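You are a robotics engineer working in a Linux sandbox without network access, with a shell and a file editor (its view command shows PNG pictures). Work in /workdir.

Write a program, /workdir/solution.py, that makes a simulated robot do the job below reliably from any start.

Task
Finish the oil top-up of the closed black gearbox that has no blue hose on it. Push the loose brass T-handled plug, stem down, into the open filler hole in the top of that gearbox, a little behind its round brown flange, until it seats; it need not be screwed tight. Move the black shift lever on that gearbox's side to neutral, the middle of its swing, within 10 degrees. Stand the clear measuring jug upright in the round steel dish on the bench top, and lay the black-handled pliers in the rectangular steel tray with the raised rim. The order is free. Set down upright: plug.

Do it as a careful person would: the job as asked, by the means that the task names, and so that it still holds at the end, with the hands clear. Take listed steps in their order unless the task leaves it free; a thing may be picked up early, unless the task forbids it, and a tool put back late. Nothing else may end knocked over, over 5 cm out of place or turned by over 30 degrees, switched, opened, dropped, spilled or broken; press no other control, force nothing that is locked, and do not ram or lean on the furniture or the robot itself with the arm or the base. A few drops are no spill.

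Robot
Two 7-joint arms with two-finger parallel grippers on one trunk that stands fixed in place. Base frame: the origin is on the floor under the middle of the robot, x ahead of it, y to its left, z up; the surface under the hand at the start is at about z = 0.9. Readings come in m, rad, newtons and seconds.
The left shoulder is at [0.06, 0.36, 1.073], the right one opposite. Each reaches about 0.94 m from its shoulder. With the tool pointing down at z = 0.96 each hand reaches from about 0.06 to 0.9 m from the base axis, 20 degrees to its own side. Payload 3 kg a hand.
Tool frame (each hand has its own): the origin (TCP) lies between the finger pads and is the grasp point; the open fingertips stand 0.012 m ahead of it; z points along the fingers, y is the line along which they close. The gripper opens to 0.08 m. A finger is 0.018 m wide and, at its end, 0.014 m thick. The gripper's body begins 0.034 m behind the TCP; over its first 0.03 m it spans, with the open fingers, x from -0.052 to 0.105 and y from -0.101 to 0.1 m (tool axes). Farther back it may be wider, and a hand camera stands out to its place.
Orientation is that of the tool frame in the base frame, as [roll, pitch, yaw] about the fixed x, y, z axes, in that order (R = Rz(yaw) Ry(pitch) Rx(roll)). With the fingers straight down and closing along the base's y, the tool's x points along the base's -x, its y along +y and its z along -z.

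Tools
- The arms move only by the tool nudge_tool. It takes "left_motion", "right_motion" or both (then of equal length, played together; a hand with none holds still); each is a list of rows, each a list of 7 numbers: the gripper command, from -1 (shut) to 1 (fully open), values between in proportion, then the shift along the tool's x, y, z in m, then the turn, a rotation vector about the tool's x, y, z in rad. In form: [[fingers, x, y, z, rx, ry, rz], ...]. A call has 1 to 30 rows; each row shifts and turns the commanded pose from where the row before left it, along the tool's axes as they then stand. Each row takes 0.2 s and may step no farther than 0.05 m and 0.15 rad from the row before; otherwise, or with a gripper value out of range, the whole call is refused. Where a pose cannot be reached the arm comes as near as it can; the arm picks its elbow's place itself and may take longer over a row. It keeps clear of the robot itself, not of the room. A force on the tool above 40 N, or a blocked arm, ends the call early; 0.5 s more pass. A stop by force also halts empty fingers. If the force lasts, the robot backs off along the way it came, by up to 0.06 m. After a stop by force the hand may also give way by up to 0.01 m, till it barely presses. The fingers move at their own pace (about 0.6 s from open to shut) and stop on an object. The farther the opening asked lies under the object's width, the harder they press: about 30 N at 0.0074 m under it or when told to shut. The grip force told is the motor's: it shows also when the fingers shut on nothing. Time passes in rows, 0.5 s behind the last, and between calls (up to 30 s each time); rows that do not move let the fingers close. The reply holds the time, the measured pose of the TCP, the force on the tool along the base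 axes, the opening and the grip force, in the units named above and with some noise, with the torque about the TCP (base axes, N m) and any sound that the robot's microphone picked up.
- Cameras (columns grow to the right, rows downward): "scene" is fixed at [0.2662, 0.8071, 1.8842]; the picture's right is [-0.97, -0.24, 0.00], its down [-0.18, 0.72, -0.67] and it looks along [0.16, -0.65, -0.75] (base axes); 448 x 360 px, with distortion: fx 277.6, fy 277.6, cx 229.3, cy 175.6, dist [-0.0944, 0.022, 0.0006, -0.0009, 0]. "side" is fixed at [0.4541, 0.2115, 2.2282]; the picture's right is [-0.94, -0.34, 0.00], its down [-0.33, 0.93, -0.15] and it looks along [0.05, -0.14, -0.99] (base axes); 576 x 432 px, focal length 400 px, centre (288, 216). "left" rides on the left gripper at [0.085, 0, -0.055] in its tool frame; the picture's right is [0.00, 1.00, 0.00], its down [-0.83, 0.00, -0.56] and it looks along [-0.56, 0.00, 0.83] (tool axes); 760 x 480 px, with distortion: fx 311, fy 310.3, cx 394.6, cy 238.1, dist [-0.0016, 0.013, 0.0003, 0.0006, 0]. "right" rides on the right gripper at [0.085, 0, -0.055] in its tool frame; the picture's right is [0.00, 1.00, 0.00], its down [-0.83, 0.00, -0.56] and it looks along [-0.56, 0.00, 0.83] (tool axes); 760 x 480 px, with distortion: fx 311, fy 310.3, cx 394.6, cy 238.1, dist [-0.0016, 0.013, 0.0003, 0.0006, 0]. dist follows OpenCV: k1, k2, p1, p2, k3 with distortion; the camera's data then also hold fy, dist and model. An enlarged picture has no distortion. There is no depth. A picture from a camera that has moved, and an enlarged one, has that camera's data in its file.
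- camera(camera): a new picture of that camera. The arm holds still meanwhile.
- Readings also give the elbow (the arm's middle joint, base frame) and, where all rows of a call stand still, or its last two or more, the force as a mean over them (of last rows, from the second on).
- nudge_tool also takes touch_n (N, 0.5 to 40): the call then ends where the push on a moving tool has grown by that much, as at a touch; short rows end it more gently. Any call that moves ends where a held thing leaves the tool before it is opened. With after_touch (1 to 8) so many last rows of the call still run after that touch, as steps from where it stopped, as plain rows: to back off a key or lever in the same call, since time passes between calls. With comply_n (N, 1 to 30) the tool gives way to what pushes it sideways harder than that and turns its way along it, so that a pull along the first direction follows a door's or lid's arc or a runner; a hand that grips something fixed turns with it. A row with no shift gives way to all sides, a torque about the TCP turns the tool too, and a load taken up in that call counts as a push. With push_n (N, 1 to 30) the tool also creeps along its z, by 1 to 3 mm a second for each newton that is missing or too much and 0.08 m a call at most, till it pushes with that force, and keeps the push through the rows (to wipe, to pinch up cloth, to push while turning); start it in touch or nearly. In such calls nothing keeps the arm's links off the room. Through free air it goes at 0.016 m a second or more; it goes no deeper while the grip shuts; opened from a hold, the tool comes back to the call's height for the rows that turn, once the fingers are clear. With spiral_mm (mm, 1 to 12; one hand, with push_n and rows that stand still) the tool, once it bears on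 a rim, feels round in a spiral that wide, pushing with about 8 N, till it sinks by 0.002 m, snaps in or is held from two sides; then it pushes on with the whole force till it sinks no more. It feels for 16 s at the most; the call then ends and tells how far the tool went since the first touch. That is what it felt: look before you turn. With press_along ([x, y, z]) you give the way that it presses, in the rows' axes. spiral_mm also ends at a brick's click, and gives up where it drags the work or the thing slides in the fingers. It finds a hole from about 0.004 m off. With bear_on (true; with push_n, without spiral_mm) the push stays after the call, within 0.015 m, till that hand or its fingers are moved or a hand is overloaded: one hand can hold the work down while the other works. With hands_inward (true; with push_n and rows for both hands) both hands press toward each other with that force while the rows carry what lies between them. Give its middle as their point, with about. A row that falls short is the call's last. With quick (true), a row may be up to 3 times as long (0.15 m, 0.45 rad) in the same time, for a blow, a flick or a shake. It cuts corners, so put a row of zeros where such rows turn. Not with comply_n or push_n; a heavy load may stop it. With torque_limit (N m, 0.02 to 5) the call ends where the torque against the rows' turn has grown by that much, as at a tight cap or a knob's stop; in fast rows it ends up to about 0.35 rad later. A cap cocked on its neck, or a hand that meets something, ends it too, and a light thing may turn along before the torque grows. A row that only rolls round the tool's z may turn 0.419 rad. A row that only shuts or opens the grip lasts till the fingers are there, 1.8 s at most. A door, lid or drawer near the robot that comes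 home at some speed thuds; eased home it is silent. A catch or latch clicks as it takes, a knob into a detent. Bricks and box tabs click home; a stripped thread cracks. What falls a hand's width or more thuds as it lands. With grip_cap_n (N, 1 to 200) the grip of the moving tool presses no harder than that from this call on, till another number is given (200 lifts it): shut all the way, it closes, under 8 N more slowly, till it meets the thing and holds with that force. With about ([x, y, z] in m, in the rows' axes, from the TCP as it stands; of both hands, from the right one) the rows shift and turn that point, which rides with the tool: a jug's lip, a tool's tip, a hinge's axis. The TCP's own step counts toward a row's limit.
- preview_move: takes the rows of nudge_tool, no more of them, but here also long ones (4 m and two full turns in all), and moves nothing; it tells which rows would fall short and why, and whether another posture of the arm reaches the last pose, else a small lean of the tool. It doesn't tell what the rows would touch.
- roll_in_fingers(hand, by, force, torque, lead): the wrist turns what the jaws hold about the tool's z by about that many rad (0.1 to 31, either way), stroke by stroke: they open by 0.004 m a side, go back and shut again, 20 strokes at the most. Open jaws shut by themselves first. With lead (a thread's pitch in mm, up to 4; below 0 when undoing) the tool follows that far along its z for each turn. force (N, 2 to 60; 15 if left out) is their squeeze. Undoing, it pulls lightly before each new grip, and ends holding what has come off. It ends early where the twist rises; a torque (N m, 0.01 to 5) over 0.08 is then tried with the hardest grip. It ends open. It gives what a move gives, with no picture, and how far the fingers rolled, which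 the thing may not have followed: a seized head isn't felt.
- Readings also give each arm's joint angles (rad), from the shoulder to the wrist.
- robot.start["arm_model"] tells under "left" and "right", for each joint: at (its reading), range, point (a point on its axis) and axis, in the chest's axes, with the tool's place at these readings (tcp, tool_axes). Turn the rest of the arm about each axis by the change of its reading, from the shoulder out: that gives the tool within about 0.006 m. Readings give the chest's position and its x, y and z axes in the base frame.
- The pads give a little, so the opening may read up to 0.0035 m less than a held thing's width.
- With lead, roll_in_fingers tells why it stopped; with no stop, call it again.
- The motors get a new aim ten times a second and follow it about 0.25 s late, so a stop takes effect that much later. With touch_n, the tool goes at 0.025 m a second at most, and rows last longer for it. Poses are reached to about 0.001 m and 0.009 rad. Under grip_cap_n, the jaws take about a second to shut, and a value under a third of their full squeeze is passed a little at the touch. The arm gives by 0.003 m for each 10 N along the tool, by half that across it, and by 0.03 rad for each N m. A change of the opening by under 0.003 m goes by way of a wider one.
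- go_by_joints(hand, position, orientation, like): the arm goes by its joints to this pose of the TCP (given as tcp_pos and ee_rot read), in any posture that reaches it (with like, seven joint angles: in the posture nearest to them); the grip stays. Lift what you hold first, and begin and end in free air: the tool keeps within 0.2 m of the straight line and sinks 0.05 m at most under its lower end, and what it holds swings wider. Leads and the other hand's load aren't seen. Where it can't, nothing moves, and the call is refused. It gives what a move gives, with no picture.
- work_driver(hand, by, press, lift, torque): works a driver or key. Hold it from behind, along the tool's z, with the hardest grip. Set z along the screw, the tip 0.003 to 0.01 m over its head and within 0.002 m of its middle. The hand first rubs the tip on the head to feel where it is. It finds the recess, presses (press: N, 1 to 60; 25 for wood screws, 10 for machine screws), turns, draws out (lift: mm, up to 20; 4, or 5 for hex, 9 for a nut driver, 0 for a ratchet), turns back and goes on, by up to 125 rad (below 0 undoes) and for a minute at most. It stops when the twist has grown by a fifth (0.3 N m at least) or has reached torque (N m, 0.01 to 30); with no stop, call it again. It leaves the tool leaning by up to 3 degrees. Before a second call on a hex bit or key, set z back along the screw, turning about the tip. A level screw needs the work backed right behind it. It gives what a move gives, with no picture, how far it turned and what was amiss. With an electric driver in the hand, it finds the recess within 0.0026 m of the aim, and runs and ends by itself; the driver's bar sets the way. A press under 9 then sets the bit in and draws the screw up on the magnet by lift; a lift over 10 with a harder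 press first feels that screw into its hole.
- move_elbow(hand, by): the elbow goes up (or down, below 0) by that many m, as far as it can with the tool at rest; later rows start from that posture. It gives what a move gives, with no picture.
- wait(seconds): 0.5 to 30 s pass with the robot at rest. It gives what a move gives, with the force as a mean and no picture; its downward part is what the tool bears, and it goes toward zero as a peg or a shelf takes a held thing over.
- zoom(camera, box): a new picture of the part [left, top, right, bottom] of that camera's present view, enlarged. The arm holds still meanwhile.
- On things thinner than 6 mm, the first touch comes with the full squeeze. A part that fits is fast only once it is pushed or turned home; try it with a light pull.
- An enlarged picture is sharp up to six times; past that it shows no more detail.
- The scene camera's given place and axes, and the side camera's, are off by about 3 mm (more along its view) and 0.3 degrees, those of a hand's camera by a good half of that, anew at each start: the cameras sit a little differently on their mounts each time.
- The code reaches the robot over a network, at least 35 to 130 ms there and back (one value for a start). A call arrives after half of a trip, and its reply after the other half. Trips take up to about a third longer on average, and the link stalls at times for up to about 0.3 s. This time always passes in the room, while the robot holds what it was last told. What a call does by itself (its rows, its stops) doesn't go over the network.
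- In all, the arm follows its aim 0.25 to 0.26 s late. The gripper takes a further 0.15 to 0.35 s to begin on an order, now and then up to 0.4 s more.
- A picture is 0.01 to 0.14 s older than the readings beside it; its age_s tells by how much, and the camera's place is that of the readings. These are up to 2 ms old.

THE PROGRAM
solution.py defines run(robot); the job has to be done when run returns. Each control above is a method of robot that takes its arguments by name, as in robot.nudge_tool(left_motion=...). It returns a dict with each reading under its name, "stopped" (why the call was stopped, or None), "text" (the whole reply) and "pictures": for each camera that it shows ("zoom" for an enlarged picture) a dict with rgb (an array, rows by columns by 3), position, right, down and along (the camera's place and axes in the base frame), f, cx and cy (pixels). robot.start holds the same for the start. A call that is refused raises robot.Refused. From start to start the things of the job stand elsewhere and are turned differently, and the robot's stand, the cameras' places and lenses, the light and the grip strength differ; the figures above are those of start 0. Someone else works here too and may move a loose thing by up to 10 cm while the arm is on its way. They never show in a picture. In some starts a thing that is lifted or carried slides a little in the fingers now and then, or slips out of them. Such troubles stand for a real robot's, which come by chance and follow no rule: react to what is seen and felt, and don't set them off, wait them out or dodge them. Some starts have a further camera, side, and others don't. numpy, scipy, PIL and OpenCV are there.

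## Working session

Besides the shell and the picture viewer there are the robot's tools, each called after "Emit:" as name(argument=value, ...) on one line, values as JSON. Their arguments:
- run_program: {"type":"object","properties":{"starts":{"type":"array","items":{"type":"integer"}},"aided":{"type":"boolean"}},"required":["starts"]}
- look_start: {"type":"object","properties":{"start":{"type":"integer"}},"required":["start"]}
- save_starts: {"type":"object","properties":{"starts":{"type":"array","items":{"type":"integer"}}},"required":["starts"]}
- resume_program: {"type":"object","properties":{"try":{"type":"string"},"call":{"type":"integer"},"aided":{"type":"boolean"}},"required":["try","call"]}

Start 0 reads:
t: 0.0
left_tcp_pos: [0.3682, 0.1816, 1.4419]
left_ee_rot: [3.141, 0.0, 3.142]
left_ft_force: [-0.7, -0.1, 0.7]
left_wrist_torque: [-0.02, 0.02, 0.0]
left_gripper_width: 0.08
left_grasp_force: 0.0
left_joint angles: [0.257, -0.367, 0.173, 1.447, 0.07, 2.056, 0.449]
left_elbow: [0.02, 0.3574, 1.4001]
right_tcp_pos: [0.4471, -0.1887, 1.4127]
right_ee_rot: [3.141, 0.0, -3.142]
right_ft_force: [0.6, 0.1, 0.2]
right_wrist_torque: [0.04, -0.01, 0.03]
right_gripper_width: 0.0802
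right_grasp_force: 0.1
right_joint angles: [0.192, -0.229, 0.175, 1.41, 0.044, 1.957, 0.379]
right_elbow: [0.0631, -0.3418, 1.3996]
chest position: [-0.0, -0.0001, 1.0731]
chest axes: [[1.0, -0.0002, 0.0], [0.0002, 1.0, 0.0], [0.0, 0.0, 1.0]]
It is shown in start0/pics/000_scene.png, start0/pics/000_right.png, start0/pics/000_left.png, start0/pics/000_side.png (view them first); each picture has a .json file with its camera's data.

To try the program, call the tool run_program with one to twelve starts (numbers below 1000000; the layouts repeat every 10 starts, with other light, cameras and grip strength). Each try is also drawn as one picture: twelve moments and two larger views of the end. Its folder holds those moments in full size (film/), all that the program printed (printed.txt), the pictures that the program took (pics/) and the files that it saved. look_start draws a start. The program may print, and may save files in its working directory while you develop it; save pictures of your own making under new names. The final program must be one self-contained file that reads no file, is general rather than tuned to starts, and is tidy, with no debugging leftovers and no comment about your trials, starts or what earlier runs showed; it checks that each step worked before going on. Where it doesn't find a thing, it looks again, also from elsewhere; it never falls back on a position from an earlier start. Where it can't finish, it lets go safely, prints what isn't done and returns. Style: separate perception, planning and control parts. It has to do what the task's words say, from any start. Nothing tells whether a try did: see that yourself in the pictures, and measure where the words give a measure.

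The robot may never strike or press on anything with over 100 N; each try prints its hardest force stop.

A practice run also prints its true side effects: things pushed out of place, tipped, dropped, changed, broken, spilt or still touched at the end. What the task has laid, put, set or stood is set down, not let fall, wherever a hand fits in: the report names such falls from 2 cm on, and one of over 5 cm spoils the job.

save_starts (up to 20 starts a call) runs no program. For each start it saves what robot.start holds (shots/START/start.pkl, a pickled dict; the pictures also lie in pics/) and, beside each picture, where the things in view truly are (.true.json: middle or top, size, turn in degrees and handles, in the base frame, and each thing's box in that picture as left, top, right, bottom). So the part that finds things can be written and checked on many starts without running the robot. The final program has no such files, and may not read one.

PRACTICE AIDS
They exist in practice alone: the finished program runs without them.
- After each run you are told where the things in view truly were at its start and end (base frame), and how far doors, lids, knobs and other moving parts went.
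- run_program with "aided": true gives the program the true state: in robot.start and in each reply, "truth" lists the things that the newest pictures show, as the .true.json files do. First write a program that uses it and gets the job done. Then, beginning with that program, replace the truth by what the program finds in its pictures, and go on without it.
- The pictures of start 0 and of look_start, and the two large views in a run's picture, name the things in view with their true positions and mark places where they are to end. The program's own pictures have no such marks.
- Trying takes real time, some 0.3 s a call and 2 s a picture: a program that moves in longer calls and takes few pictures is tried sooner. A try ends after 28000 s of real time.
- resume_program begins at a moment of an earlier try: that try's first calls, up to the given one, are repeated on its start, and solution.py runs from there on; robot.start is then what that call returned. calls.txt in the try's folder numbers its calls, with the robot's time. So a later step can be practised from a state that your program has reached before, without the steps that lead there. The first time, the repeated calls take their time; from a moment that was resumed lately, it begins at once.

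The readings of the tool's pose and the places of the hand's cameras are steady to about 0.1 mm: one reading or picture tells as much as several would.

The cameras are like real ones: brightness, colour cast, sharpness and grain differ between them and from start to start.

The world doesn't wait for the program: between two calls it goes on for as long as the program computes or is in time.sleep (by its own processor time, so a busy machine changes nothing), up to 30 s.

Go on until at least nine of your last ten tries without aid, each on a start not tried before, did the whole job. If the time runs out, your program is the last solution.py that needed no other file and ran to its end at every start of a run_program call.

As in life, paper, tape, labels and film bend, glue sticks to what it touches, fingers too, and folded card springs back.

```bash
cd /workdir; ls -laR . | head -50; nproc; free -g; python3 -c "import cv2, scipy, numpy; print(cv2.__version__, scipy.__version__, numpy.__version__)"; python3 --version; for f in start0/pics/*.json; do echo $f; cat $f; echo; done
```

```text
.:
total 16
drwxr-xr-x  4 agent agent 4096 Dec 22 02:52 .
drwxr-xr-x 22 root  root  4096 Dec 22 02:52 ..
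drwxr-xr-x  2 agent agent 4096 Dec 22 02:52 pics
drwxr-xr-x  3 agent agent 4096 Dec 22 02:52 start0

./pics:
total 8
drwxr-xr-x 2 agent agent 4096 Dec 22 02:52 .
drwxr-xr-x 4 agent agent 4096 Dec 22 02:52 ..

./start0:
total 12
drwxr-xr-x 3 agent agent 4096 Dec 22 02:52 .
drwxr-xr-x 4 agent agent 4096 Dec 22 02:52 ..
drwxr-xr-x 2 agent agent 4096 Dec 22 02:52 pics

./start0/pics:
total 1588
drwxr-xr-x 2 agent agent   4096 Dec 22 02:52 .
drwxr-xr-x 3 agent agent   4096 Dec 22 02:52 ..
-rw-r--r-- 1 agent agent    271 Jan  1  1970 000_left.json
-rw-r--r-- 1 agent agent 507433 Jan  1  1970 000_left.png
-rw-r--r-- 1 agent agent    272 Jan  1  1970 000_right.json
-rw-r--r-- 1 agent agent 447515 Jan  1  1970 000_right.png
-rw-r--r-- 1 agent agent    277 Jan  1  1970 000_scene.json
-rw-r--r-- 1 agent agent 250747 Jan  1  1970 000_scene.png
-rw-r--r-- 1 agent agent    198 Jan  1  1970 000_side.json
-rw-r--r-- 1 agent agent 387208 Jan  1  1970 000_side.png
2
               total        used        free      shared  buff/cache   available
Mem:               3           0           3           0           0           3
Swap:              0           0           0
4.12.0 1.16.1 2.3.5
Python 3.13.15
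start0/pics/000_left.json
{"position": [0.284, 0.1818, 1.4966], "right": [-0.0006, 1.0, 0.0004], "down": [0.8264, 0.0003, 0.5631], "along": [0.5631, 0.0007, -0.8264], "f": 311.0, "cx": 394.6, "cy": 238.1, "fy": 310.3, "dist": [-0.0016, 0.013, 0.0003, 0.0006, 0], "model": "radial", "age_s": 0.024}
start0/pics/000_right.json
{"position": [0.3618, -0.1886, 1.4677], "right": [-0.0003, 1.0, 0.0007], "down": [0.8264, -0.0001, 0.563], "along": [0.563, 0.0008, -0.8264], "f": 311.0, "cx": 394.6, "cy": 238.1, "fy": 310.3, "dist": [-0.0016, 0.013, 0.0003, 0.0006, 0], "model": "radial", "age_s": 0.037}
start0/pics/000_scene.json
{"position": [0.2662, 0.8071, 1.8842], "right": [-0.9697, -0.2444, 0.0], "down": [-0.1824, 0.7237, -0.6655], "along": [0.1626, -0.6454, -0.7464], "f": 277.6, "cx": 229.3, "cy": 175.6, "fy": 277.6, "dist": [-0.0944, 0.022, 0.0006, -0.0009, 0], "model": "radial", "age_s": 0.045}
start0/pics/000_side.json
{"position": [0.4541, 0.2115, 2.2282], "right": [-0.942, -0.3356, 0.0], "down": [-0.3318, 0.9315, -0.1493], "along": [0.0501, -0.1406, -0.9888], "f": 400.3, "cx": 288.0, "cy": 216.0, "age_s": 0.031}
```

View /workdir/start0/pics/000_scene.png

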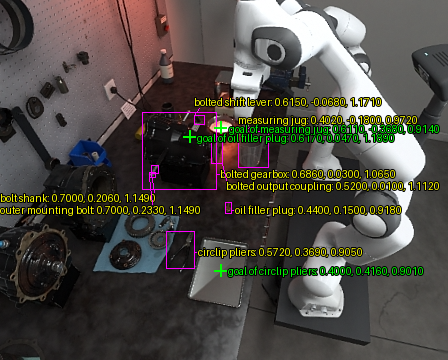

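View /workdir/start0/pics/000_right.png

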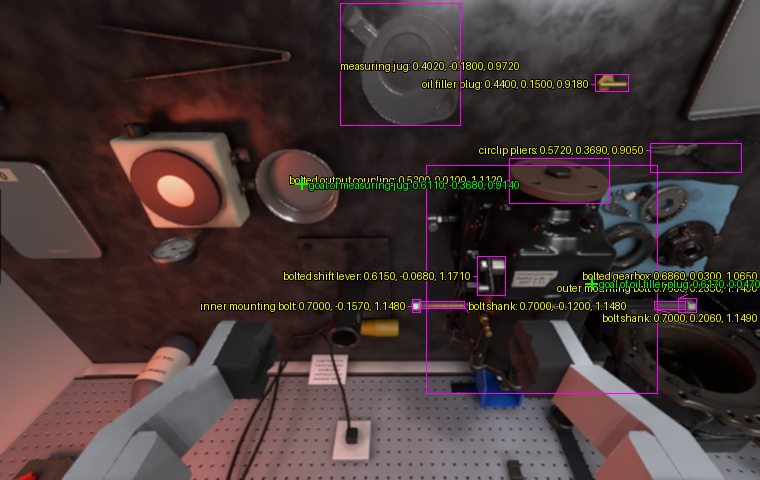

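View /workdir/start0/pics/000_left.png

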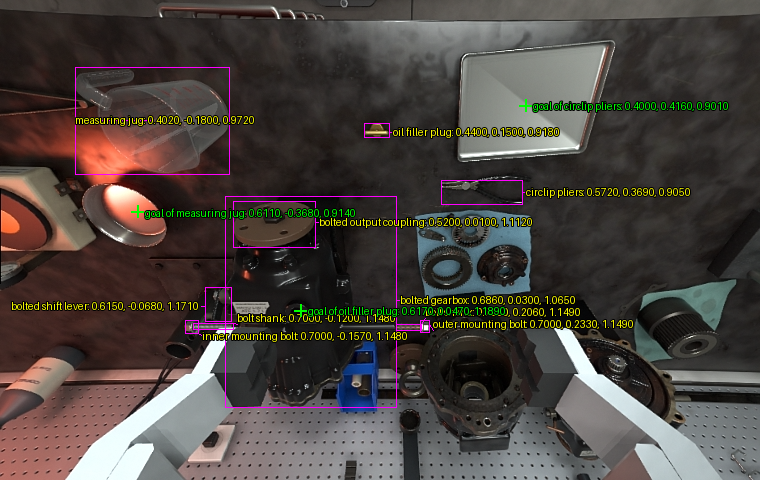

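View /workdir/start0/pics/000_side.png

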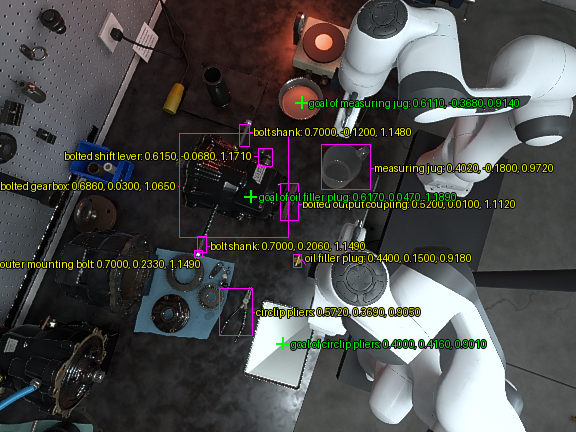

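Emit:
save_starts(starts=[0,1,2,3,4,5,6,7,8,9,10,11,12,13,14,15,16,17,18,19])

```text
shots/0: start.pkl, pics/000_scene.true.json, pics/000_right.true.json, pics/000_left.true.json, pics/000_side.true.json
shots/1: start.pkl, pics/000_scene.true.json, pics/000_right.true.json, pics/000_left.true.json, pics/000_side.true.json
shots/2: start.pkl, pics/000_scene.true.json, pics/000_right.true.json, pics/000_left.true.json, pics/000_side.true.json
shots/3: start.pkl, pics/000_scene.true.json, pics/000_right.true.json, pics/000_left.true.json, pics/000_side.true.json
shots/4: start.pkl, pics/000_scene.true.json, pics/000_right.true.json, pics/000_left.true.json, pics/000_side.true.json
shots/5: start.pkl, pics/000_scene.true.json, pics/000_right.true.json, pics/000_left.true.json, pics/000_side.true.json
shots/6: start.pkl, pics/000_scene.true.json, pics/000_right.true.json, pics/000_left.true.json, pics/000_side.true.json
shots/7: start.pkl, pics/000_scene.true.json, pics/000_right.true.json, pics/000_left.true.json, pics/000_side.true.json
shots/8: start.pkl, pics/000_scene.true.json, pics/000_right.true.json, pics/000_left.true.json, pics/000_side.true.json
shots/9: start.pkl, pics/000_scene.true.json, pics/000_right.true.json, pics/000_left.true.json, pics/000_side.true.json
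shots/10: start.pkl, pics/000_scene.true.json, pics/000_right.true.json, pics/000_left.true.json, pics/000_side.true.json
shots/11: start.pkl, pics/000_scene.true.json, pics/000_right.true.json, pics/000_left.true.json, pics/000_side.true.json
shots/12: start.pkl, pics/000_scene.true.json, pics/000_right.true.json, pics/000_left.true.json, pics/000_side.true.json
shots/13: start.pkl, pics/000_scene.true.json, pics/000_right.true.json, pics/000_left.true.json, pics/000_side.true.json
shots/14: start.pkl, pics/000_scene.true.json, pics/000_right.true.json, pics/000_left.true.json, pics/000_side.true.json
shots/15: start.pkl, pics/000_scene.true.json, pics/000_right.true.json, pics/000_left.true.json, pics/000_side.true.json
shots/16: start.pkl, pics/000_scene.true.json, pics/000_right.true.json, pics/000_left.true.json, pics/000_side.true.json
shots/17: start.pkl, pics/000_scene.true.json, pics/000_right.true.json, pics/000_left.true.json, pics/000_side.true.json
shots/18: start.pkl, pics/000_scene.true.json, pics/000_right.true.json, pics/000_left.true.json, pics/000_side.true.json
shots/19: start.pkl, pics/000_scene.true.json, pics/000_right.true.json, pics/000_left.true.json, pics/000_side.true.json
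```

```bash
cd /workdir; ls shots/0 shots/0/pics; cat shots/0/pics/000_left.true.json; echo; python3 -c "
import pickle
d=pickle.load(open('shots/0/start.pkl','rb'))
for k,v in d.items():
    if k=='pictures':
        for c,p in v.items(): print(c,{a:(b if a!='rgb' else b.shape) for a,b in p.items()})
    else: print(k,':',v)
"
```

```text
shots/0:
pics
start.pkl

shots/0/pics:
000_left.json
000_left.png
000_left.true.json
000_right.json
000_right.png
000_right.true.json
000_scene.json
000_scene.png
000_scene.true.json
000_side.json
000_side.png
000_side.true.json
{"time_s": 0.0, "things": [{"name": "oil filler plug", "centre": [0.44, 0.15, 0.918], "size": [0.044, 0.023, 0.037], "yaw": -90.0, "tilt": 0, "foot_top_z": [0.9, 0.937], "box": [364, 123, 389, 137]}, {"name": "bolted gearbox", "centre": [0.686, 0.03, 1.065], "size": [0.311, 0.296, 0.33], "yaw": 90.0, "tilt": 0, "foot_top_z": [0.9, 1.23], "box": [225, 196, 396, 407]}, {"name": "bolted shift lever", "centre": [0.615, -0.068, 1.171], "handles": [[0.626, -0.074, 1.189]], "moves": "turns", "axis": [0.0, 1.0, 0.0], "pivot": [0.611, -0.054, 1.166], "now": 31.9, "shut_open": [-32.0, 32.0], "box": [205, 287, 231, 321]}, {"name": "measuring jug", "centre": [0.402, -0.18, 0.972], "size": [0.173, 0.12, 0.145], "yaw": -129.0, "tilt": 0, "foot_top_z": [0.9, 1.045], "handles": [[0.351, -0.242, 0.98]], "box": [75, 67, 229, 174]}, {"name": "parts dish", "top": [0.611, -0.368, 0.914], "size": [0.094, 0.094], "yaw": -177.0}, {"name": "circlip pliers", "centre": [0.572, 0.369, 0.905], "size": [0.18, 0.054, 0.014], "yaw": -90.0, "tilt": 0, "foot_top_z": [0.898, 0.912], "box": [441, 180, 522, 204]}, {"name": "drying tray", "top": [0.4, 0.416, 0.901], "size": [0.22, 0.16], "yaw": 94.0}, {"name": "inner mounting bolt", "centre": [0.7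, -0.157, 1.148], "handles": [[0.7, -0.158, 1.148]], "moves": "turns", "axis": [0.0, 1.0, 0.0], "pivot": [0.7, -0.088, 1.148], "now": 0.0, "shut_open": [0.0, 14283.0], "box": [185, 320, 198, 333]}, {"name": "bolted output coupling", "centre": [0.52, 0.01, 1.112], "moves": "turns", "axis": [1.0, 0.0, 0.0], "pivot": [0.8, 0.01, 1.112], "now": 0.0, "shut_open": [0.0, 360.0], "box": [233, 201, 315, 247]}, {"name": "bolt shank", "centre": [0.7, -0.12, 1.148], "moves": "slides", "axis": [0.0, 1.0, 0.0], "now": 0.0, "shut_open": [0.0, 0.063], "box": [193, 323, 233, 329]}, {"name": "bolt shank", "centre": [0.7, 0.206, 1.149], "moves": "slides", "axis": [0.0, -1.0, 0.0], "now": 0.0, "shut_open": [0.0, 0.042], "box": [396, 324, 421, 330]}, {"name": "outer mounting bolt", "centre": [0.7, 0.233, 1.149], "handles": [[0.7, 0.234, 1.149]], "moves": "turns", "axis": [0.0, -1.0, 0.0], "pivot": [0.7, 0.185, 1.149], "now": 0.0, "shut_open": [0.0, 9474.0], "box": [420, 320, 429, 332]}]}
stopped : None
text : t: 0.0
left_tcp_pos: [0.3682, 0.1816, 1.4419]
left_ee_rot: [3.141, 0.0, 3.142]
left_ft_force: [-0.7, -0.1, 0.7]
left_wrist_torque: [-0.02, 0.02, 0.0]
left_gripper_width: 0.08
left_grasp_force: 0.0
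left_joint angles: [0.257, -0.367, 0.173, 1.447, 0.07, 2.056, 0.449]
left_elbow: [0.02, 0.3574, 1.4001]
right_tcp_pos: [0.4471, -0.1887, 1.4127]
right_ee_rot: [3.141, 0.0, -3.142]
right_ft_force: [0.6, 0.1, 0.2]
right_wrist_torque: [0.04, -0.01, 0.03]
right_gripper_width: 0.0802
right_grasp_force: 0.1
right_joint angles: [0.192, -0.229, 0.175, 1.41, 0.044, 1.957, 0.379]
right_elbow: [0.0631, -0.3418, 1.3996]
chest position: [-0.0, -0.0001, 1.0731]
chest axes: [[1.0, -0.0002, 0.0], [0.0002, 1.0, 0.0], [0.0, 0.0, 1.0]]
t : 0.0
left_tcp_pos : [0.3682, 0.1816, 1.4419]
left_ee_rot : [3.141, 0.0, 3.142]
left_ft_force : [-0.7, -0.1, 0.7]
left_wrist_torque : [-0.02, 0.02, 0.0]
left_gripper_width : 0.08
left_grasp_force : 0.0
left_joint angles : [0.257, -0.367, 0.173, 1.447, 0.07, 2.056, 0.449]
left_elbow : [0.02, 0.3574, 1.4001]
right_tcp_pos : [0.4471, -0.1887, 1.4127]
right_ee_rot : [3.141, 0.0, -3.142]
right_ft_force : [0.6, 0.1, 0.2]
right_wrist_torque : [0.04, -0.01, 0.03]
right_gripper_width : 0.0802
right_grasp_force : 0.1
right_joint angles : [0.192, -0.229, 0.175, 1.41, 0.044, 1.957, 0.379]
right_elbow : [0.0631, -0.3418, 1.3996]
chest position : [-0.0, -0.0001, 1.0731]
chest axes : [[1.0, -0.0002, 0.0], [0.0002, 1.0, 0.0], [0.0, 0.0, 1.0]]
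scene {'position': array([0.2662, 0.8071, 1.8842]), 'right': array([-0.9697, -0.2444,  0.    ]), 'down': array([-0.1824,  0.7237, -0.6655]), 'along': array([ 0.1626, -0.6454, -0.7464]), 'f': 277.6, 'cx': 229.3, 'cy': 175.6, 'fy': 277.6, 'dist': array([-0.0944,  0.022 ,  0.0006, -0.0009,  0.    ]), 'model': 'radial', 'age_s': 0.045, 'rgb': (360, 448, 3)}
right {'position': array([ 0.3618, -0.1886,  1.4677]), 'right': array([-3.e-04,  1.e+00,  7.e-04]), 'down': array([ 8.264e-01, -1.000e-04,  5.630e-01]), 'along': array([ 5.630e-01,  8.000e-04, -8.264e-01]), 'f': 311.0, 'cx': 394.6, 'cy': 238.1, 'fy': 310.3, 'dist': array([-0.0016,  0.013 ,  0.0003,  0.0006,  0.    ]), 'model': 'radial', 'age_s': 0.037, 'rgb': (480, 760, 3)}
left {'position': array([0.284 , 0.1818, 1.4966]), 'right': array([-6.e-04,  1.e+00,  4.e-04]), 'down': array([8.264e-01, 3.000e-04, 5.631e-01]), 'along': array([ 5.631e-01,  7.000e-04, -8.264e-01]), 'f': 311.0, 'cx': 394.6, 'cy': 238.1, 'fy': 310.3, 'dist': array([-0.0016,  0.013 ,  0.0003,  0.0006,  0.    ]), 'model': 'radial', 'age_s': 0.024, 'rgb': (480, 760, 3)}
side {'position': array([0.4541, 0.2115, 2.2282]), 'right': array([-0.942 , -0.3356,  0.    ]), 'down': array([-0.3318,  0.9315, -0.1493]), 'along': array([ 0.0501, -0.1406, -0.9888]), 'f': 400.3, 'cx': 288.0, 'cy': 216.0, 'age_s': 0.031, 'rgb': (432, 576, 3)}
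arm_model : {'left': {'at': [0.25587, -0.36739, 0.17226, 1.44723, 0.06964, 2.05582, 0.44925], 'range': [[-2.86234, 2.86234], [-1.72788, 1.72788], [-2.86234, 2.86234], [0.10472, 3.03687], [-2.86234, 2.86234], [-0.57596, 3.12414], [-3.64774, 2.07694]], 'point': [[0.06, 0.36, 0.0], [0.06, 0.36, 0.0], [-0.0498, 0.3887, 0.2949], [0.02, 0.3558, 0.3241], [0.289, 0.2198, 0.5759], [0.289, 0.2198, 0.5759], [0.3682, 0.1815, 0.4689]], 'axis': [[0.0, 0.0, -1.0], [0.2531, 0.9674, 0.0], [0.3474, -0.0909, -0.9333], [0.4041, 0.9126, 0.0616], [-0.7969, 0.3843, -0.4662], [0.4344, 0.9007, 0.0], [0.0001, -0.0001, 1.0]], 'slides': [False, False, False, False, False, False, False], 'tcp': [0.3682, 0.1816, 0.3689], 'tool_axes': [[-1.0, 0.0002, 0.0001], [0.0002, 1.0, 0.0001], [-0.0001, 0.0001, -1.0]]}, 'right': {'at': [0.19129, -0.22864, 0.17541, 1.41058, 0.04311, 1.95599, 0.37856], 'range': [[-2.86234, 2.86234], [-1.72788, 1.72788], [-2.86234, 2.86234], [0.10472, 3.03687], [-2.86234, 2.86234], [-0.57596, 3.12414], [-3.64774, 2.07694]], 'point': [[0.06, -0.36, 0.0], [0.06, -0.36, 0.0], [-0.0103, -0.3736, 0.3078], [0.0646, -0.3444, 0.3262], [0.3653, -0.2212, 0.5468], [0.3653, -0.2212, 0.5468], [0.447, -0.1887, 0.4398]], 'axis': [[0.0, 0.0, 1.0], [-0.1901, 0.9818, 0.0], [-0.2226, -0.0431, 0.974], [-0.354, 0.9344, -0.0395], [0.8613, 0.3422, 0.3757], [-0.3694, 0.9293, 0.0004], [-0.0002, 0.0004, -1.0]], 'slides': [False, False, False, False, False, False, False], 'tcp': [0.447, -0.1886, 0.3398], 'tool_axes': [[-1.0, 0.0002, 0.0002], [0.0002, 1.0, 0.0004], [-0.0002, 0.0004, -1.0]]}}
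```

```bash
cd /workdir; cat > t1.py <<'E'
import pickle,json,glob
for s in range(20):
    d=pickle.load(open(f'shots/{s}/start.pkl','rb'))
    th={}
    for f in glob.glob(f'shots/{s}/pics/*.true.json'):
        for t in json.load(open(f))['things']: th[t['name']]=t
    print('==',s,list(d['pictures']),d['left_tcp_pos'],d['right_tcp_pos'],d['left_ee_rot'],d['chest position'],d['chest axes'][0], d['pictures']['left']['f'],d['pictures']['left']['rgb'].shape,d['pictures']['scene']['position'])
    if s<11:
      for n,t in sorted(th.items()):
        if 'bolt ' in n or 'mounting' in n: continue
        print('   ',n,{k:v for k,v in t.items() if k not in('name','box','moves')})
E
python3 t1.py
```

```text
== 0 ['scene', 'right', 'left', 'side'] [0.3682, 0.1816, 1.4419] [0.4471, -0.1887, 1.4127] [3.141, 0.0, 3.142] [-0.0, -0.0001, 1.0731] [1.0, -0.0002, 0.0] 311.0 (480, 760, 3) [0.2662 0.8071 1.8842]
    bolted gearbox {'centre': [0.686, 0.03, 1.065], 'size': [0.311, 0.296, 0.33], 'yaw': 90.0, 'tilt': 0, 'foot_top_z': [0.9, 1.23]}
    bolted output coupling {'centre': [0.52, 0.01, 1.112], 'axis': [1.0, 0.0, 0.0], 'pivot': [0.8, 0.01, 1.112], 'now': 0.0, 'shut_open': [0.0, 360.0]}
    bolted shift lever {'centre': [0.615, -0.068, 1.171], 'handles': [[0.626, -0.074, 1.189]], 'axis': [0.0, 1.0, 0.0], 'pivot': [0.611, -0.054, 1.166], 'now': 31.9, 'shut_open': [-32.0, 32.0]}
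    circlip pliers {'centre': [0.572, 0.369, 0.905], 'size': [0.18, 0.054, 0.014], 'yaw': -90.0, 'tilt': 0, 'foot_top_z': [0.898, 0.912]}
    drying tray {'top': [0.4, 0.416, 0.901], 'size': [0.22, 0.16], 'yaw': 94.0}
    measuring jug {'centre': [0.402, -0.18, 0.972], 'size': [0.173, 0.12, 0.145], 'yaw': -129.0, 'tilt': 0, 'foot_top_z': [0.9, 1.045], 'handles': [[0.351, -0.242, 0.98]]}
    oil filler plug {'centre': [0.44, 0.15, 0.918], 'size': [0.044, 0.023, 0.037], 'yaw': -90.0, 'tilt': 0, 'foot_top_z': [0.9, 0.937]}
    parts dish {'top': [0.611, -0.368, 0.914], 'size': [0.094, 0.094], 'yaw': -177.0}
== 1 ['scene', 'right', 'left', 'side'] [0.441, 0.2021, 1.3899] [0.3158, -0.1145, 1.4659] [3.142, 0.0, 3.141] [-0.0001, -0.0001, 1.0729] [1.0, -0.0002, 0.0] 311.0 (480, 760, 3) [ 0.3139 -0.8354  1.7091]
    bolted gearbox {'centre': [0.636, -0.02, 1.065], 'size': [0.311, 0.296, 0.33], 'yaw': 90.0, 'tilt': 0, 'foot_top_z': [0.9, 1.23]}
    bolted output coupling {'centre': [0.47, -0.04, 1.112], 'axis': [1.0, 0.0, 0.0], 'pivot': [0.75, -0.04, 1.112], 'now': 0.0, 'shut_open': [0.0, 360.0]}
    bolted shift lever {'centre': [0.565, -0.118, 1.171], 'handles': [[0.576, -0.124, 1.189]], 'axis': [0.0, 1.0, 0.0], 'pivot': [0.561, -0.104, 1.166], 'now': 31.9, 'shut_open': [-32.0, 32.0]}
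    circlip pliers {'centre': [0.522, 0.319, 0.905], 'size': [0.18, 0.054, 0.014], 'yaw': -90.0, 'tilt': 0, 'foot_top_z': [0.898, 0.912]}
    clutch spring {'centre': [0.796, 0.363, 1.174], 'size': [0.007, 0.007, 0.021], 'yaw': -82.0, 'tilt': 90, 'foot_top_z': [1.17, 1.177]}
    drying tray {'top': [0.336, 0.28, 0.901], 'size': [0.22, 0.16], 'yaw': 15.0}
    measuring jug {'centre': [0.27, -0.122, 0.972], 'size': [0.173, 0.12, 0.145], 'yaw': -90.0, 'tilt': 0, 'foot_top_z': [0.9, 1.045], 'handles': [[0.27, -0.202, 0.98]]}
    oil filler plug {'centre': [0.39, 0.1, 0.918], 'size': [0.044, 0.023, 0.037], 'yaw': -90.0, 'tilt': 0, 'foot_top_z': [0.9, 0.937]}
    parts dish {'top': [0.62, -0.314, 0.914], 'size': [0.094, 0.094], 'yaw': -57.0}
== 2 ['scene', 'right', 'left', 'side'] [0.3648, 0.188, 1.4607] [0.3243, -0.0871, 1.4456] [-3.141, 0.0, 3.142] [-0.0, 0.0001, 1.073] [1.0, -0.0002, 0.0] 311.0 (480, 760, 3) [0.0398 0.794  1.8563]
    bolted gearbox {'centre': [0.686, 0.08, 1.065], 'size': [0.311, 0.296, 0.33], 'yaw': 90.0, 'tilt': 0, 'foot_top_z': [0.9, 1.23]}
    bolted output coupling {'centre': [0.52, 0.06, 1.112], 'axis': [1.0, 0.0, 0.0], 'pivot': [0.8, 0.06, 1.112], 'now': 0.0, 'shut_open': [0.0, 360.0]}
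    bolted shift lever {'centre': [0.615, -0.018, 1.171], 'handles': [[0.626, -0.024, 1.189]], 'axis': [0.0, 1.0, 0.0], 'pivot': [0.611, -0.004, 1.166], 'now': 31.9, 'shut_open': [-32.0, 32.0]}
    circlip pliers {'centre': [0.572, 0.419, 0.905], 'size': [0.18, 0.054, 0.014], 'yaw': -90.0, 'tilt': 0, 'foot_top_z': [0.898, 0.912]}
    drying tray {'top': [0.373, 0.48, 0.901], 'size': [0.22, 0.16], 'yaw': -7.0}
    measuring jug {'centre': [0.35, -0.194, 0.972], 'size': [0.173, 0.12, 0.145], 'yaw': -8.0, 'tilt': 0, 'foot_top_z': [0.9, 1.045], 'handles': [[0.43, -0.205, 0.98]]}
    oil filler plug {'centre': [0.44, 0.2, 0.918], 'size': [0.044, 0.023, 0.037], 'yaw': -90.0, 'tilt': 0, 'foot_top_z': [0.9, 0.937]}
    parts dish {'top': [0.672, -0.245, 0.914], 'size': [0.094, 0.094], 'yaw': 101.0}
== 3 ['scene', 'right', 'left', 'side'] [0.3318, 0.0528, 1.4184] [0.4058, -0.2661, 1.4231] [3.141, 0.0, -3.141] [-0.0, 0.0, 1.0729] [1.0, 0.0, 0.0] 311.0 (480, 760, 3) [ 0.2033 -0.9212  1.6804]
    bolted gearbox {'centre': [0.686, -0.12, 1.065], 'size': [0.311, 0.296, 0.33], 'yaw': 90.0, 'tilt': 0, 'foot_top_z': [0.9, 1.23]}
    bolted output coupling {'centre': [0.52, -0.14, 1.112], 'axis': [1.0, 0.0, 0.0], 'pivot': [0.8, -0.14, 1.112], 'now': 0.0, 'shut_open': [0.0, 360.0]}
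    bolted shift lever {'centre': [0.615, -0.217, 1.171], 'handles': [[0.626, -0.223, 1.189]], 'axis': [0.0, 1.0, 0.0], 'pivot': [0.611, -0.203, 1.166], 'now': 31.9, 'shut_open': [-32.0, 32.0]}
    circlip pliers {'centre': [0.571, 0.219, 0.905], 'size': [0.18, 0.054, 0.014], 'yaw': -90.0, 'tilt': 0, 'foot_top_z': [0.898, 0.912]}
    drying tray {'top': [0.42, 0.194, 0.901], 'size': [0.22, 0.16], 'yaw': -83.0}
    measuring jug {'centre': [0.372, -0.318, 0.972], 'size': [0.173, 0.12, 0.145], 'yaw': 71.0, 'tilt': 0, 'foot_top_z': [0.9, 1.045], 'handles': [[0.398, -0.242, 0.98]]}
    oil filler plug {'centre': [0.44, 0.0, 0.918], 'size': [0.044, 0.023, 0.037], 'yaw': -90.0, 'tilt': 0, 'foot_top_z': [0.9, 0.937]}
    parts dish {'top': [0.623, -0.459, 0.914], 'size': [0.094, 0.094], 'yaw': -153.0}
== 4 ['scene', 'right', 'left', 'side'] [0.3023, 0.1458, 1.4786] [0.4591, -0.1563, 1.4014] [3.141, 0.0, -3.141] [0.0, 0.0001, 1.0729] [1.0, -0.0002, 0.0] 311.0 (480, 760, 3) [0.7425 0.6823 1.8771]
    bolted gearbox {'centre': [0.636, 0.03, 1.065], 'size': [0.311, 0.296, 0.33], 'yaw': 90.0, 'tilt': 0, 'foot_top_z': [0.9, 1.23]}
    bolted output coupling {'centre': [0.47, 0.01, 1.112], 'axis': [1.0, 0.0, 0.0], 'pivot': [0.75, 0.01, 1.112], 'now': 0.0, 'shut_open': [0.0, 360.0]}
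    bolted shift lever {'centre': [0.565, -0.068, 1.171], 'handles': [[0.576, -0.074, 1.189]], 'axis': [0.0, 1.0, 0.0], 'pivot': [0.561, -0.054, 1.166], 'now': 31.9, 'shut_open': [-32.0, 32.0]}
    circlip pliers {'centre': [0.522, 0.369, 0.905], 'size': [0.18, 0.054, 0.014], 'yaw': -90.0, 'tilt': 0, 'foot_top_z': [0.898, 0.912]}
    drying tray {'top': [0.347, 0.283, 0.901], 'size': [0.22, 0.16], 'yaw': -176.0}
    measuring jug {'centre': [0.291, -0.18, 0.972], 'size': [0.173, 0.12, 0.145], 'yaw': -3.0, 'tilt': 0, 'foot_top_z': [0.9, 1.045], 'handles': [[0.371, -0.184, 0.98]]}
    oil filler plug {'centre': [0.39, 0.15, 0.918], 'size': [0.044, 0.023, 0.037], 'yaw': -90.0, 'tilt': 0, 'foot_top_z': [0.9, 0.937]}
    parts dish {'top': [0.549, -0.299, 0.914], 'size': [0.094, 0.094], 'yaw': 85.0}
== 5 ['scene', 'right', 'left', 'side'] [0.2691, 0.2009, 1.4844] [0.3226, -0.0933, 1.4399] [-3.141, 0.0, -3.141] [0.0, 0.0, 1.0731] [1.0, 0.0, 0.0] 311.0 (480, 760, 3) [ 0.5741 -0.5997  1.847 ]
    bolted gearbox {'centre': [0.686, 0.08, 1.065], 'size': [0.311, 0.296, 0.33], 'yaw': 90.0, 'tilt': 0, 'foot_top_z': [0.9, 1.23]}
    bolted output coupling {'centre': [0.52, 0.06, 1.112], 'axis': [1.0, 0.0, 0.0], 'pivot': [0.8, 0.06, 1.112], 'now': 0.0, 'shut_open': [0.0, 360.0]}
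    bolted shift lever {'centre': [0.615, -0.017, 1.171], 'handles': [[0.626, -0.023, 1.189]], 'axis': [0.0, 1.0, 0.0], 'pivot': [0.611, -0.003, 1.166], 'now': 31.9, 'shut_open': [-32.0, 32.0]}
    circlip pliers {'centre': [0.571, 0.419, 0.905], 'size': [0.18, 0.054, 0.014], 'yaw': -90.0, 'tilt': 0, 'foot_top_z': [0.898, 0.912]}
    drying tray {'top': [0.41, 0.505, 0.901], 'size': [0.22, 0.16], 'yaw': 96.0}
    measuring jug {'centre': [0.44, -0.122, 0.972], 'size': [0.173, 0.12, 0.145], 'yaw': 98.0, 'tilt': 0, 'foot_top_z': [0.9, 1.045], 'handles': [[0.429, -0.042, 0.98]]}
    oil filler plug {'centre': [0.44, 0.2, 0.918], 'size': [0.044, 0.023, 0.037], 'yaw': -90.0, 'tilt': 0, 'foot_top_z': [0.9, 0.937]}
    parts dish {'top': [0.665, -0.194, 0.914], 'size': [0.094, 0.094], 'yaw': -163.0}
== 6 ['scene', 'right', 'left', 'side'] [0.4482, 0.186, 1.3869] [0.3975, -0.1026, 1.3932] [3.141, 0.0, -3.141] [-0.0001, 0.0001, 1.0729] [1.0, 0.0, 0.0] 311.0 (480, 760, 3) [ 0.578  -0.5375  2.0385]
    bolted gearbox {'centre': [0.636, 0.03, 1.065], 'size': [0.311, 0.296, 0.33], 'yaw': 90.0, 'tilt': 0, 'foot_top_z': [0.9, 1.23]}
    bolted output coupling {'centre': [0.47, 0.01, 1.112], 'axis': [1.0, 0.0, 0.0], 'pivot': [0.75, 0.01, 1.112], 'now': 0.0, 'shut_open': [0.0, 360.0]}
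    bolted shift lever {'centre': [0.565, -0.067, 1.171], 'handles': [[0.576, -0.073, 1.189]], 'axis': [0.0, 1.0, 0.0], 'pivot': [0.561, -0.053, 1.166], 'now': 31.9, 'shut_open': [-32.0, 32.0]}
    circlip pliers {'centre': [0.521, 0.369, 0.905], 'size': [0.18, 0.054, 0.014], 'yaw': -90.0, 'tilt': 0, 'foot_top_z': [0.898, 0.912]}
    clutch spring {'centre': [0.799, 0.387, 1.195], 'size': [0.007, 0.007, 0.021], 'yaw': -82.0, 'tilt': 90, 'foot_top_z': [1.192, 1.199]}
    drying tray {'top': [0.345, 0.454, 0.901], 'size': [0.22, 0.16], 'yaw': 89.0}
    measuring jug {'centre': [0.338, -0.207, 0.972], 'size': [0.173, 0.12, 0.145], 'yaw': -91.0, 'tilt': 0, 'foot_top_z': [0.9, 1.045], 'handles': [[0.336, -0.287, 0.98]]}
    oil filler plug {'centre': [0.39, 0.15, 0.918], 'size': [0.044, 0.023, 0.037], 'yaw': -90.0, 'tilt': 0, 'foot_top_z': [0.9, 0.937]}
    parts dish {'top': [0.53, -0.348, 0.914], 'size': [0.094, 0.094], 'yaw': 157.0}
== 7 ['scene', 'right', 'left', 'side'] [0.3262, 0.081, 1.4309] [0.4278, -0.2289, 1.4113] [3.141, 0.0, 3.141] [0.0, -0.0002, 1.0729] [1.0, -0.0002, 0.0] 311.0 (480, 760, 3) [ 0.6663 -1.0638  2.1031]
    bolted gearbox {'centre': [0.686, -0.12, 1.065], 'size': [0.311, 0.296, 0.33], 'yaw': 90.0, 'tilt': 0, 'foot_top_z': [0.9, 1.23]}
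    bolted output coupling {'centre': [0.52, -0.14, 1.112], 'axis': [1.0, 0.0, 0.0], 'pivot': [0.8, -0.14, 1.112], 'now': 0.0, 'shut_open': [0.0, 360.0]}
    bolted shift lever {'centre': [0.615, -0.218, 1.171], 'handles': [[0.626, -0.224, 1.189]], 'axis': [0.0, 1.0, 0.0], 'pivot': [0.611, -0.204, 1.166], 'now': 31.9, 'shut_open': [-32.0, 32.0]}
    circlip pliers {'centre': [0.572, 0.219, 0.905], 'size': [0.18, 0.054, 0.014], 'yaw': -90.0, 'tilt': 0, 'foot_top_z': [0.898, 0.912]}
    drying tray {'top': [0.383, 0.43, 0.901], 'size': [0.22, 0.16], 'yaw': 116.0}
    measuring jug {'centre': [0.444, -0.181, 0.972], 'size': [0.173, 0.12, 0.145], 'yaw': -77.0, 'tilt': 0, 'foot_top_z': [0.9, 1.045], 'handles': [[0.462, -0.26, 0.98]]}
    oil filler plug {'centre': [0.44, 0.0, 0.918], 'size': [0.044, 0.023, 0.037], 'yaw': -90.0, 'tilt': 0, 'foot_top_z': [0.9, 0.937]}
    parts dish {'top': [0.651, -0.411, 0.914], 'size': [0.094, 0.094], 'yaw': 127.0}
== 8 ['scene', 'right', 'left', 'side'] [0.5127, 0.2593, 1.3866] [0.3225, -0.0936, 1.4503] [3.142, 0.0, 3.142] [0.0, -0.0, 1.073] [1.0, 0.0, 0.0] 311.0 (480, 760, 3) [ 0.6001 -0.456   2.0115]
    bolted gearbox {'centre': [0.636, 0.08, 1.065], 'size': [0.311, 0.296, 0.33], 'yaw': 90.0, 'tilt': 0, 'foot_top_z': [0.9, 1.23]}
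    bolted output coupling {'centre': [0.47, 0.06, 1.112], 'axis': [1.0, 0.0, 0.0], 'pivot': [0.75, 0.06, 1.112], 'now': 0.0, 'shut_open': [0.0, 360.0]}
    bolted shift lever {'centre': [0.565, -0.017, 1.171], 'handles': [[0.576, -0.023, 1.189]], 'axis': [0.0, 1.0, 0.0], 'pivot': [0.561, -0.003, 1.166], 'now': 31.9, 'shut_open': [-32.0, 32.0]}
    circlip pliers {'centre': [0.521, 0.419, 0.905], 'size': [0.18, 0.054, 0.014], 'yaw': -90.0, 'tilt': 0, 'foot_top_z': [0.898, 0.912]}
    clutch spring {'centre': [0.794, 0.476, 1.15], 'size': [0.007, 0.007, 0.021], 'yaw': -82.0, 'tilt': 90, 'foot_top_z': [1.146, 1.154]}
    drying tray {'top': [0.318, 0.469, 0.901], 'size': [0.22, 0.16], 'yaw': 172.0}
    measuring jug {'centre': [0.318, -0.184, 0.972], 'size': [0.173, 0.12, 0.145], 'yaw': 169.0, 'tilt': 0, 'foot_top_z': [0.9, 1.045], 'handles': [[0.239, -0.169, 0.98]]}
    oil filler plug {'centre': [0.39, 0.2, 0.918], 'size': [0.044, 0.023, 0.037], 'yaw': -90.0, 'tilt': 0, 'foot_top_z': [0.9, 0.937]}
    parts dish {'top': [0.622, -0.226, 0.914], 'size': [0.094, 0.094], 'yaw': 16.0}
== 9 ['scene', 'right', 'left', 'side'] [0.3532, 0.2095, 1.4486] [0.3278, -0.073, 1.4499] [3.142, 0.0, 3.141] [0.0002, -0.0002, 1.0729] [1.0, -0.0002, 0.0] 311.0 (480, 760, 3) [0.813  0.6718 2.0177]
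    bolted gearbox {'centre': [0.686, 0.08, 1.065], 'size': [0.311, 0.296, 0.33], 'yaw': 90.0, 'tilt': 0, 'foot_top_z': [0.9, 1.23]}
    bolted output coupling {'centre': [0.52, 0.06, 1.112], 'axis': [1.0, 0.0, 0.0], 'pivot': [0.8, 0.06, 1.112], 'now': 0.0, 'shut_open': [0.0, 360.0]}
    bolted shift lever {'centre': [0.615, -0.018, 1.171], 'handles': [[0.626, -0.024, 1.189]], 'axis': [0.0, 1.0, 0.0], 'pivot': [0.611, -0.004, 1.166], 'now': 31.9, 'shut_open': [-32.0, 32.0]}
    circlip pliers {'centre': [0.572, 0.419, 0.905], 'size': [0.18, 0.054, 0.014], 'yaw': -90.0, 'tilt': 0, 'foot_top_z': [0.898, 0.912]}
    drying tray {'top': [0.38, 0.454, 0.901], 'size': [0.22, 0.16], 'yaw': 28.0}
    measuring jug {'centre': [0.386, -0.092, 0.972], 'size': [0.173, 0.12, 0.145], 'yaw': 137.0, 'tilt': 0, 'foot_top_z': [0.9, 1.045], 'handles': [[0.327, -0.038, 0.98]]}
    oil filler plug {'centre': [0.44, 0.2, 0.918], 'size': [0.044, 0.023, 0.037], 'yaw': -90.0, 'tilt': 0, 'foot_top_z': [0.9, 0.937]}
    parts dish {'top': [0.6, -0.23, 0.914], 'size': [0.094, 0.094], 'yaw': -80.0}
== 10 ['scene', 'right', 'left', 'side'] [0.421, 0.2412, 1.4262] [0.4517, -0.1766, 1.4089] [-3.141, 0.0, 3.14] [0.0, -0.0002, 1.0729] [1.0, -0.0002, 0.0] 311.0 (480, 760, 3) [ 0.3436 -0.7991  1.7716]
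    bolted gearbox {'centre': [0.686, 0.03, 1.065], 'size': [0.311, 0.296, 0.33], 'yaw': 90.0, 'tilt': 0, 'foot_top_z': [0.9, 1.23]}
    bolted output coupling {'centre': [0.52, 0.01, 1.112], 'axis': [1.0, 0.0, 0.0], 'pivot': [0.8, 0.01, 1.112], 'now': 0.0, 'shut_open': [0.0, 360.0]}
    bolted shift lever {'centre': [0.615, -0.068, 1.171], 'handles': [[0.626, -0.074, 1.189]], 'axis': [0.0, 1.0, 0.0], 'pivot': [0.611, -0.054, 1.166], 'now': 31.9, 'shut_open': [-32.0, 32.0]}
    circlip pliers {'centre': [0.572, 0.369, 0.905], 'size': [0.18, 0.054, 0.014], 'yaw': -90.0, 'tilt': 0, 'foot_top_z': [0.898, 0.912]}
    drying tray {'top': [0.4, 0.416, 0.901], 'size': [0.22, 0.16], 'yaw': 94.0}
    measuring jug {'centre': [0.402, -0.18, 0.972], 'size': [0.173, 0.12, 0.145], 'yaw': -129.0, 'tilt': 0, 'foot_top_z': [0.9, 1.045], 'handles': [[0.351, -0.242, 0.98]]}
    oil filler plug {'centre': [0.44, 0.15, 0.918], 'size': [0.044, 0.023, 0.037], 'yaw': -90.0, 'tilt': 0, 'foot_top_z': [0.9, 0.937]}
    parts dish {'top': [0.611, -0.368, 0.914], 'size': [0.094, 0.094], 'yaw': -177.0}
== 11 ['scene', 'right', 'left', 'side'] [0.3056, 0.1393, 1.4608] [0.4281, -0.2281, 1.4253] [-3.141, 0.0, -3.141] [-0.0001, -0.0001, 1.073] [1.0, 0.0, 0.0] 311.0 (480, 760, 3) [ 0.2393 -0.9973  2.0664]
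== 12 ['scene', 'right', 'left', 'side'] [0.3514, 0.2125, 1.4561] [0.3861, -0.1401, 1.4308] [3.141, 0.0, -3.141] [0.0001, -0.0001, 1.0732] [1.0, -0.0002, 0.0] 311.0 (480, 760, 3) [0.9989 0.6263 1.9404]
== 13 ['scene', 'right', 'left', 'side'] [0.3346, 0.0303, 1.4235] [0.3132, -0.2654, 1.4836] [3.142, 0.0, -3.142] [-0.0, 0.0, 1.073] [1.0, 0.0, 0.0] 311.0 (480, 760, 3) [ 0.7119 -0.6715  1.9902]
== 14 ['scene', 'right', 'left', 'side'] [0.3128, 0.1216, 1.4745] [0.3193, -0.1047, 1.438] [-3.141, 0.0, -3.141] [0.0, -0.0, 1.0728] [1.0, 0.0, 0.0] 311.0 (480, 760, 3) [0.9027 0.4317 1.9668]
== 15 ['scene', 'right', 'left', 'side'] [0.3425, 0.2266, 1.4744] [0.401, -0.0876, 1.3849] [3.142, 0.0, 3.141] [-0.0002, 0.0002, 1.0731] [1.0, 0.0, 0.0] 311.0 (480, 760, 3) [ 0.979  -0.4481  2.3163]
== 16 ['scene', 'right', 'left', 'side'] [0.3785, 0.159, 1.4334] [0.3819, -0.1509, 1.4313] [3.141, 0.0, 3.141] [0.0001, 0.0001, 1.0731] [1.0, 0.0, 0.0] 311.0 (480, 760, 3) [1.0105 0.5314 1.9541]
== 17 ['scene', 'right', 'left', 'side'] [0.3295, 0.0649, 1.4144] [0.3938, -0.2837, 1.4541] [-3.141, 0.0, 3.141] [0.0001, -0.0001, 1.0729] [1.0, 0.0, 0.0] 311.0 (480, 760, 3) [ 0.2748 -0.8445  1.7969]
== 18 ['scene', 'right', 'left', 'side'] [0.3338, 0.2391, 1.4758] [0.3299, -0.0621, 1.4443] [3.141, 0.0, -3.142] [0.0001, 0.0, 1.0729] [1.0, -0.0002, 0.0] 311.0 (480, 760, 3) [ 0.5204 -0.6792  1.803 ]
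== 19 ['scene', 'right', 'left', 'side'] [0.3857, 0.2943, 1.4139] [0.3941, -0.1147, 1.4216] [-3.141, 0.0, -3.141] [0.0001, 0.0002, 1.073] [1.0, 0.0, 0.0] 311.0 (480, 760, 3) [ 0.3392 -0.6199  1.868 ]
```

```bash
cd /workdir; mkdir -p v; cat > t2.py <<'E'
import cv2,numpy as np
for cam in ['left','right']:
  for k in range(2):
    ims=[cv2.imread(f'shots/{s}/pics/000_{cam}.png') for s in range(k*6,k*6+6)]
    cv2.imwrite(f'v/{cam}{k}.png',np.vstack([np.hstack(ims[i*2:i*2+2]) for i in range(3)]))
ims=[cv2.imread(f'shots/{s}/pics/000_side.png') for s in range(9)]
cv2.imwrite(f'v/side.png',np.vstack([np.hstack(ims[i*3:i*3+3]) for i in range(3)]))
ims=[cv2.imread(f'shots/{s}/pics/000_scene.png') for s in range(12)]
cv2.imwrite(f'v/scene.png',np.vstack([np.hstack(ims[i*4:i*4+4]) for i in range(3)]))
E
python3 t2.py
```

```text
(no output)
```

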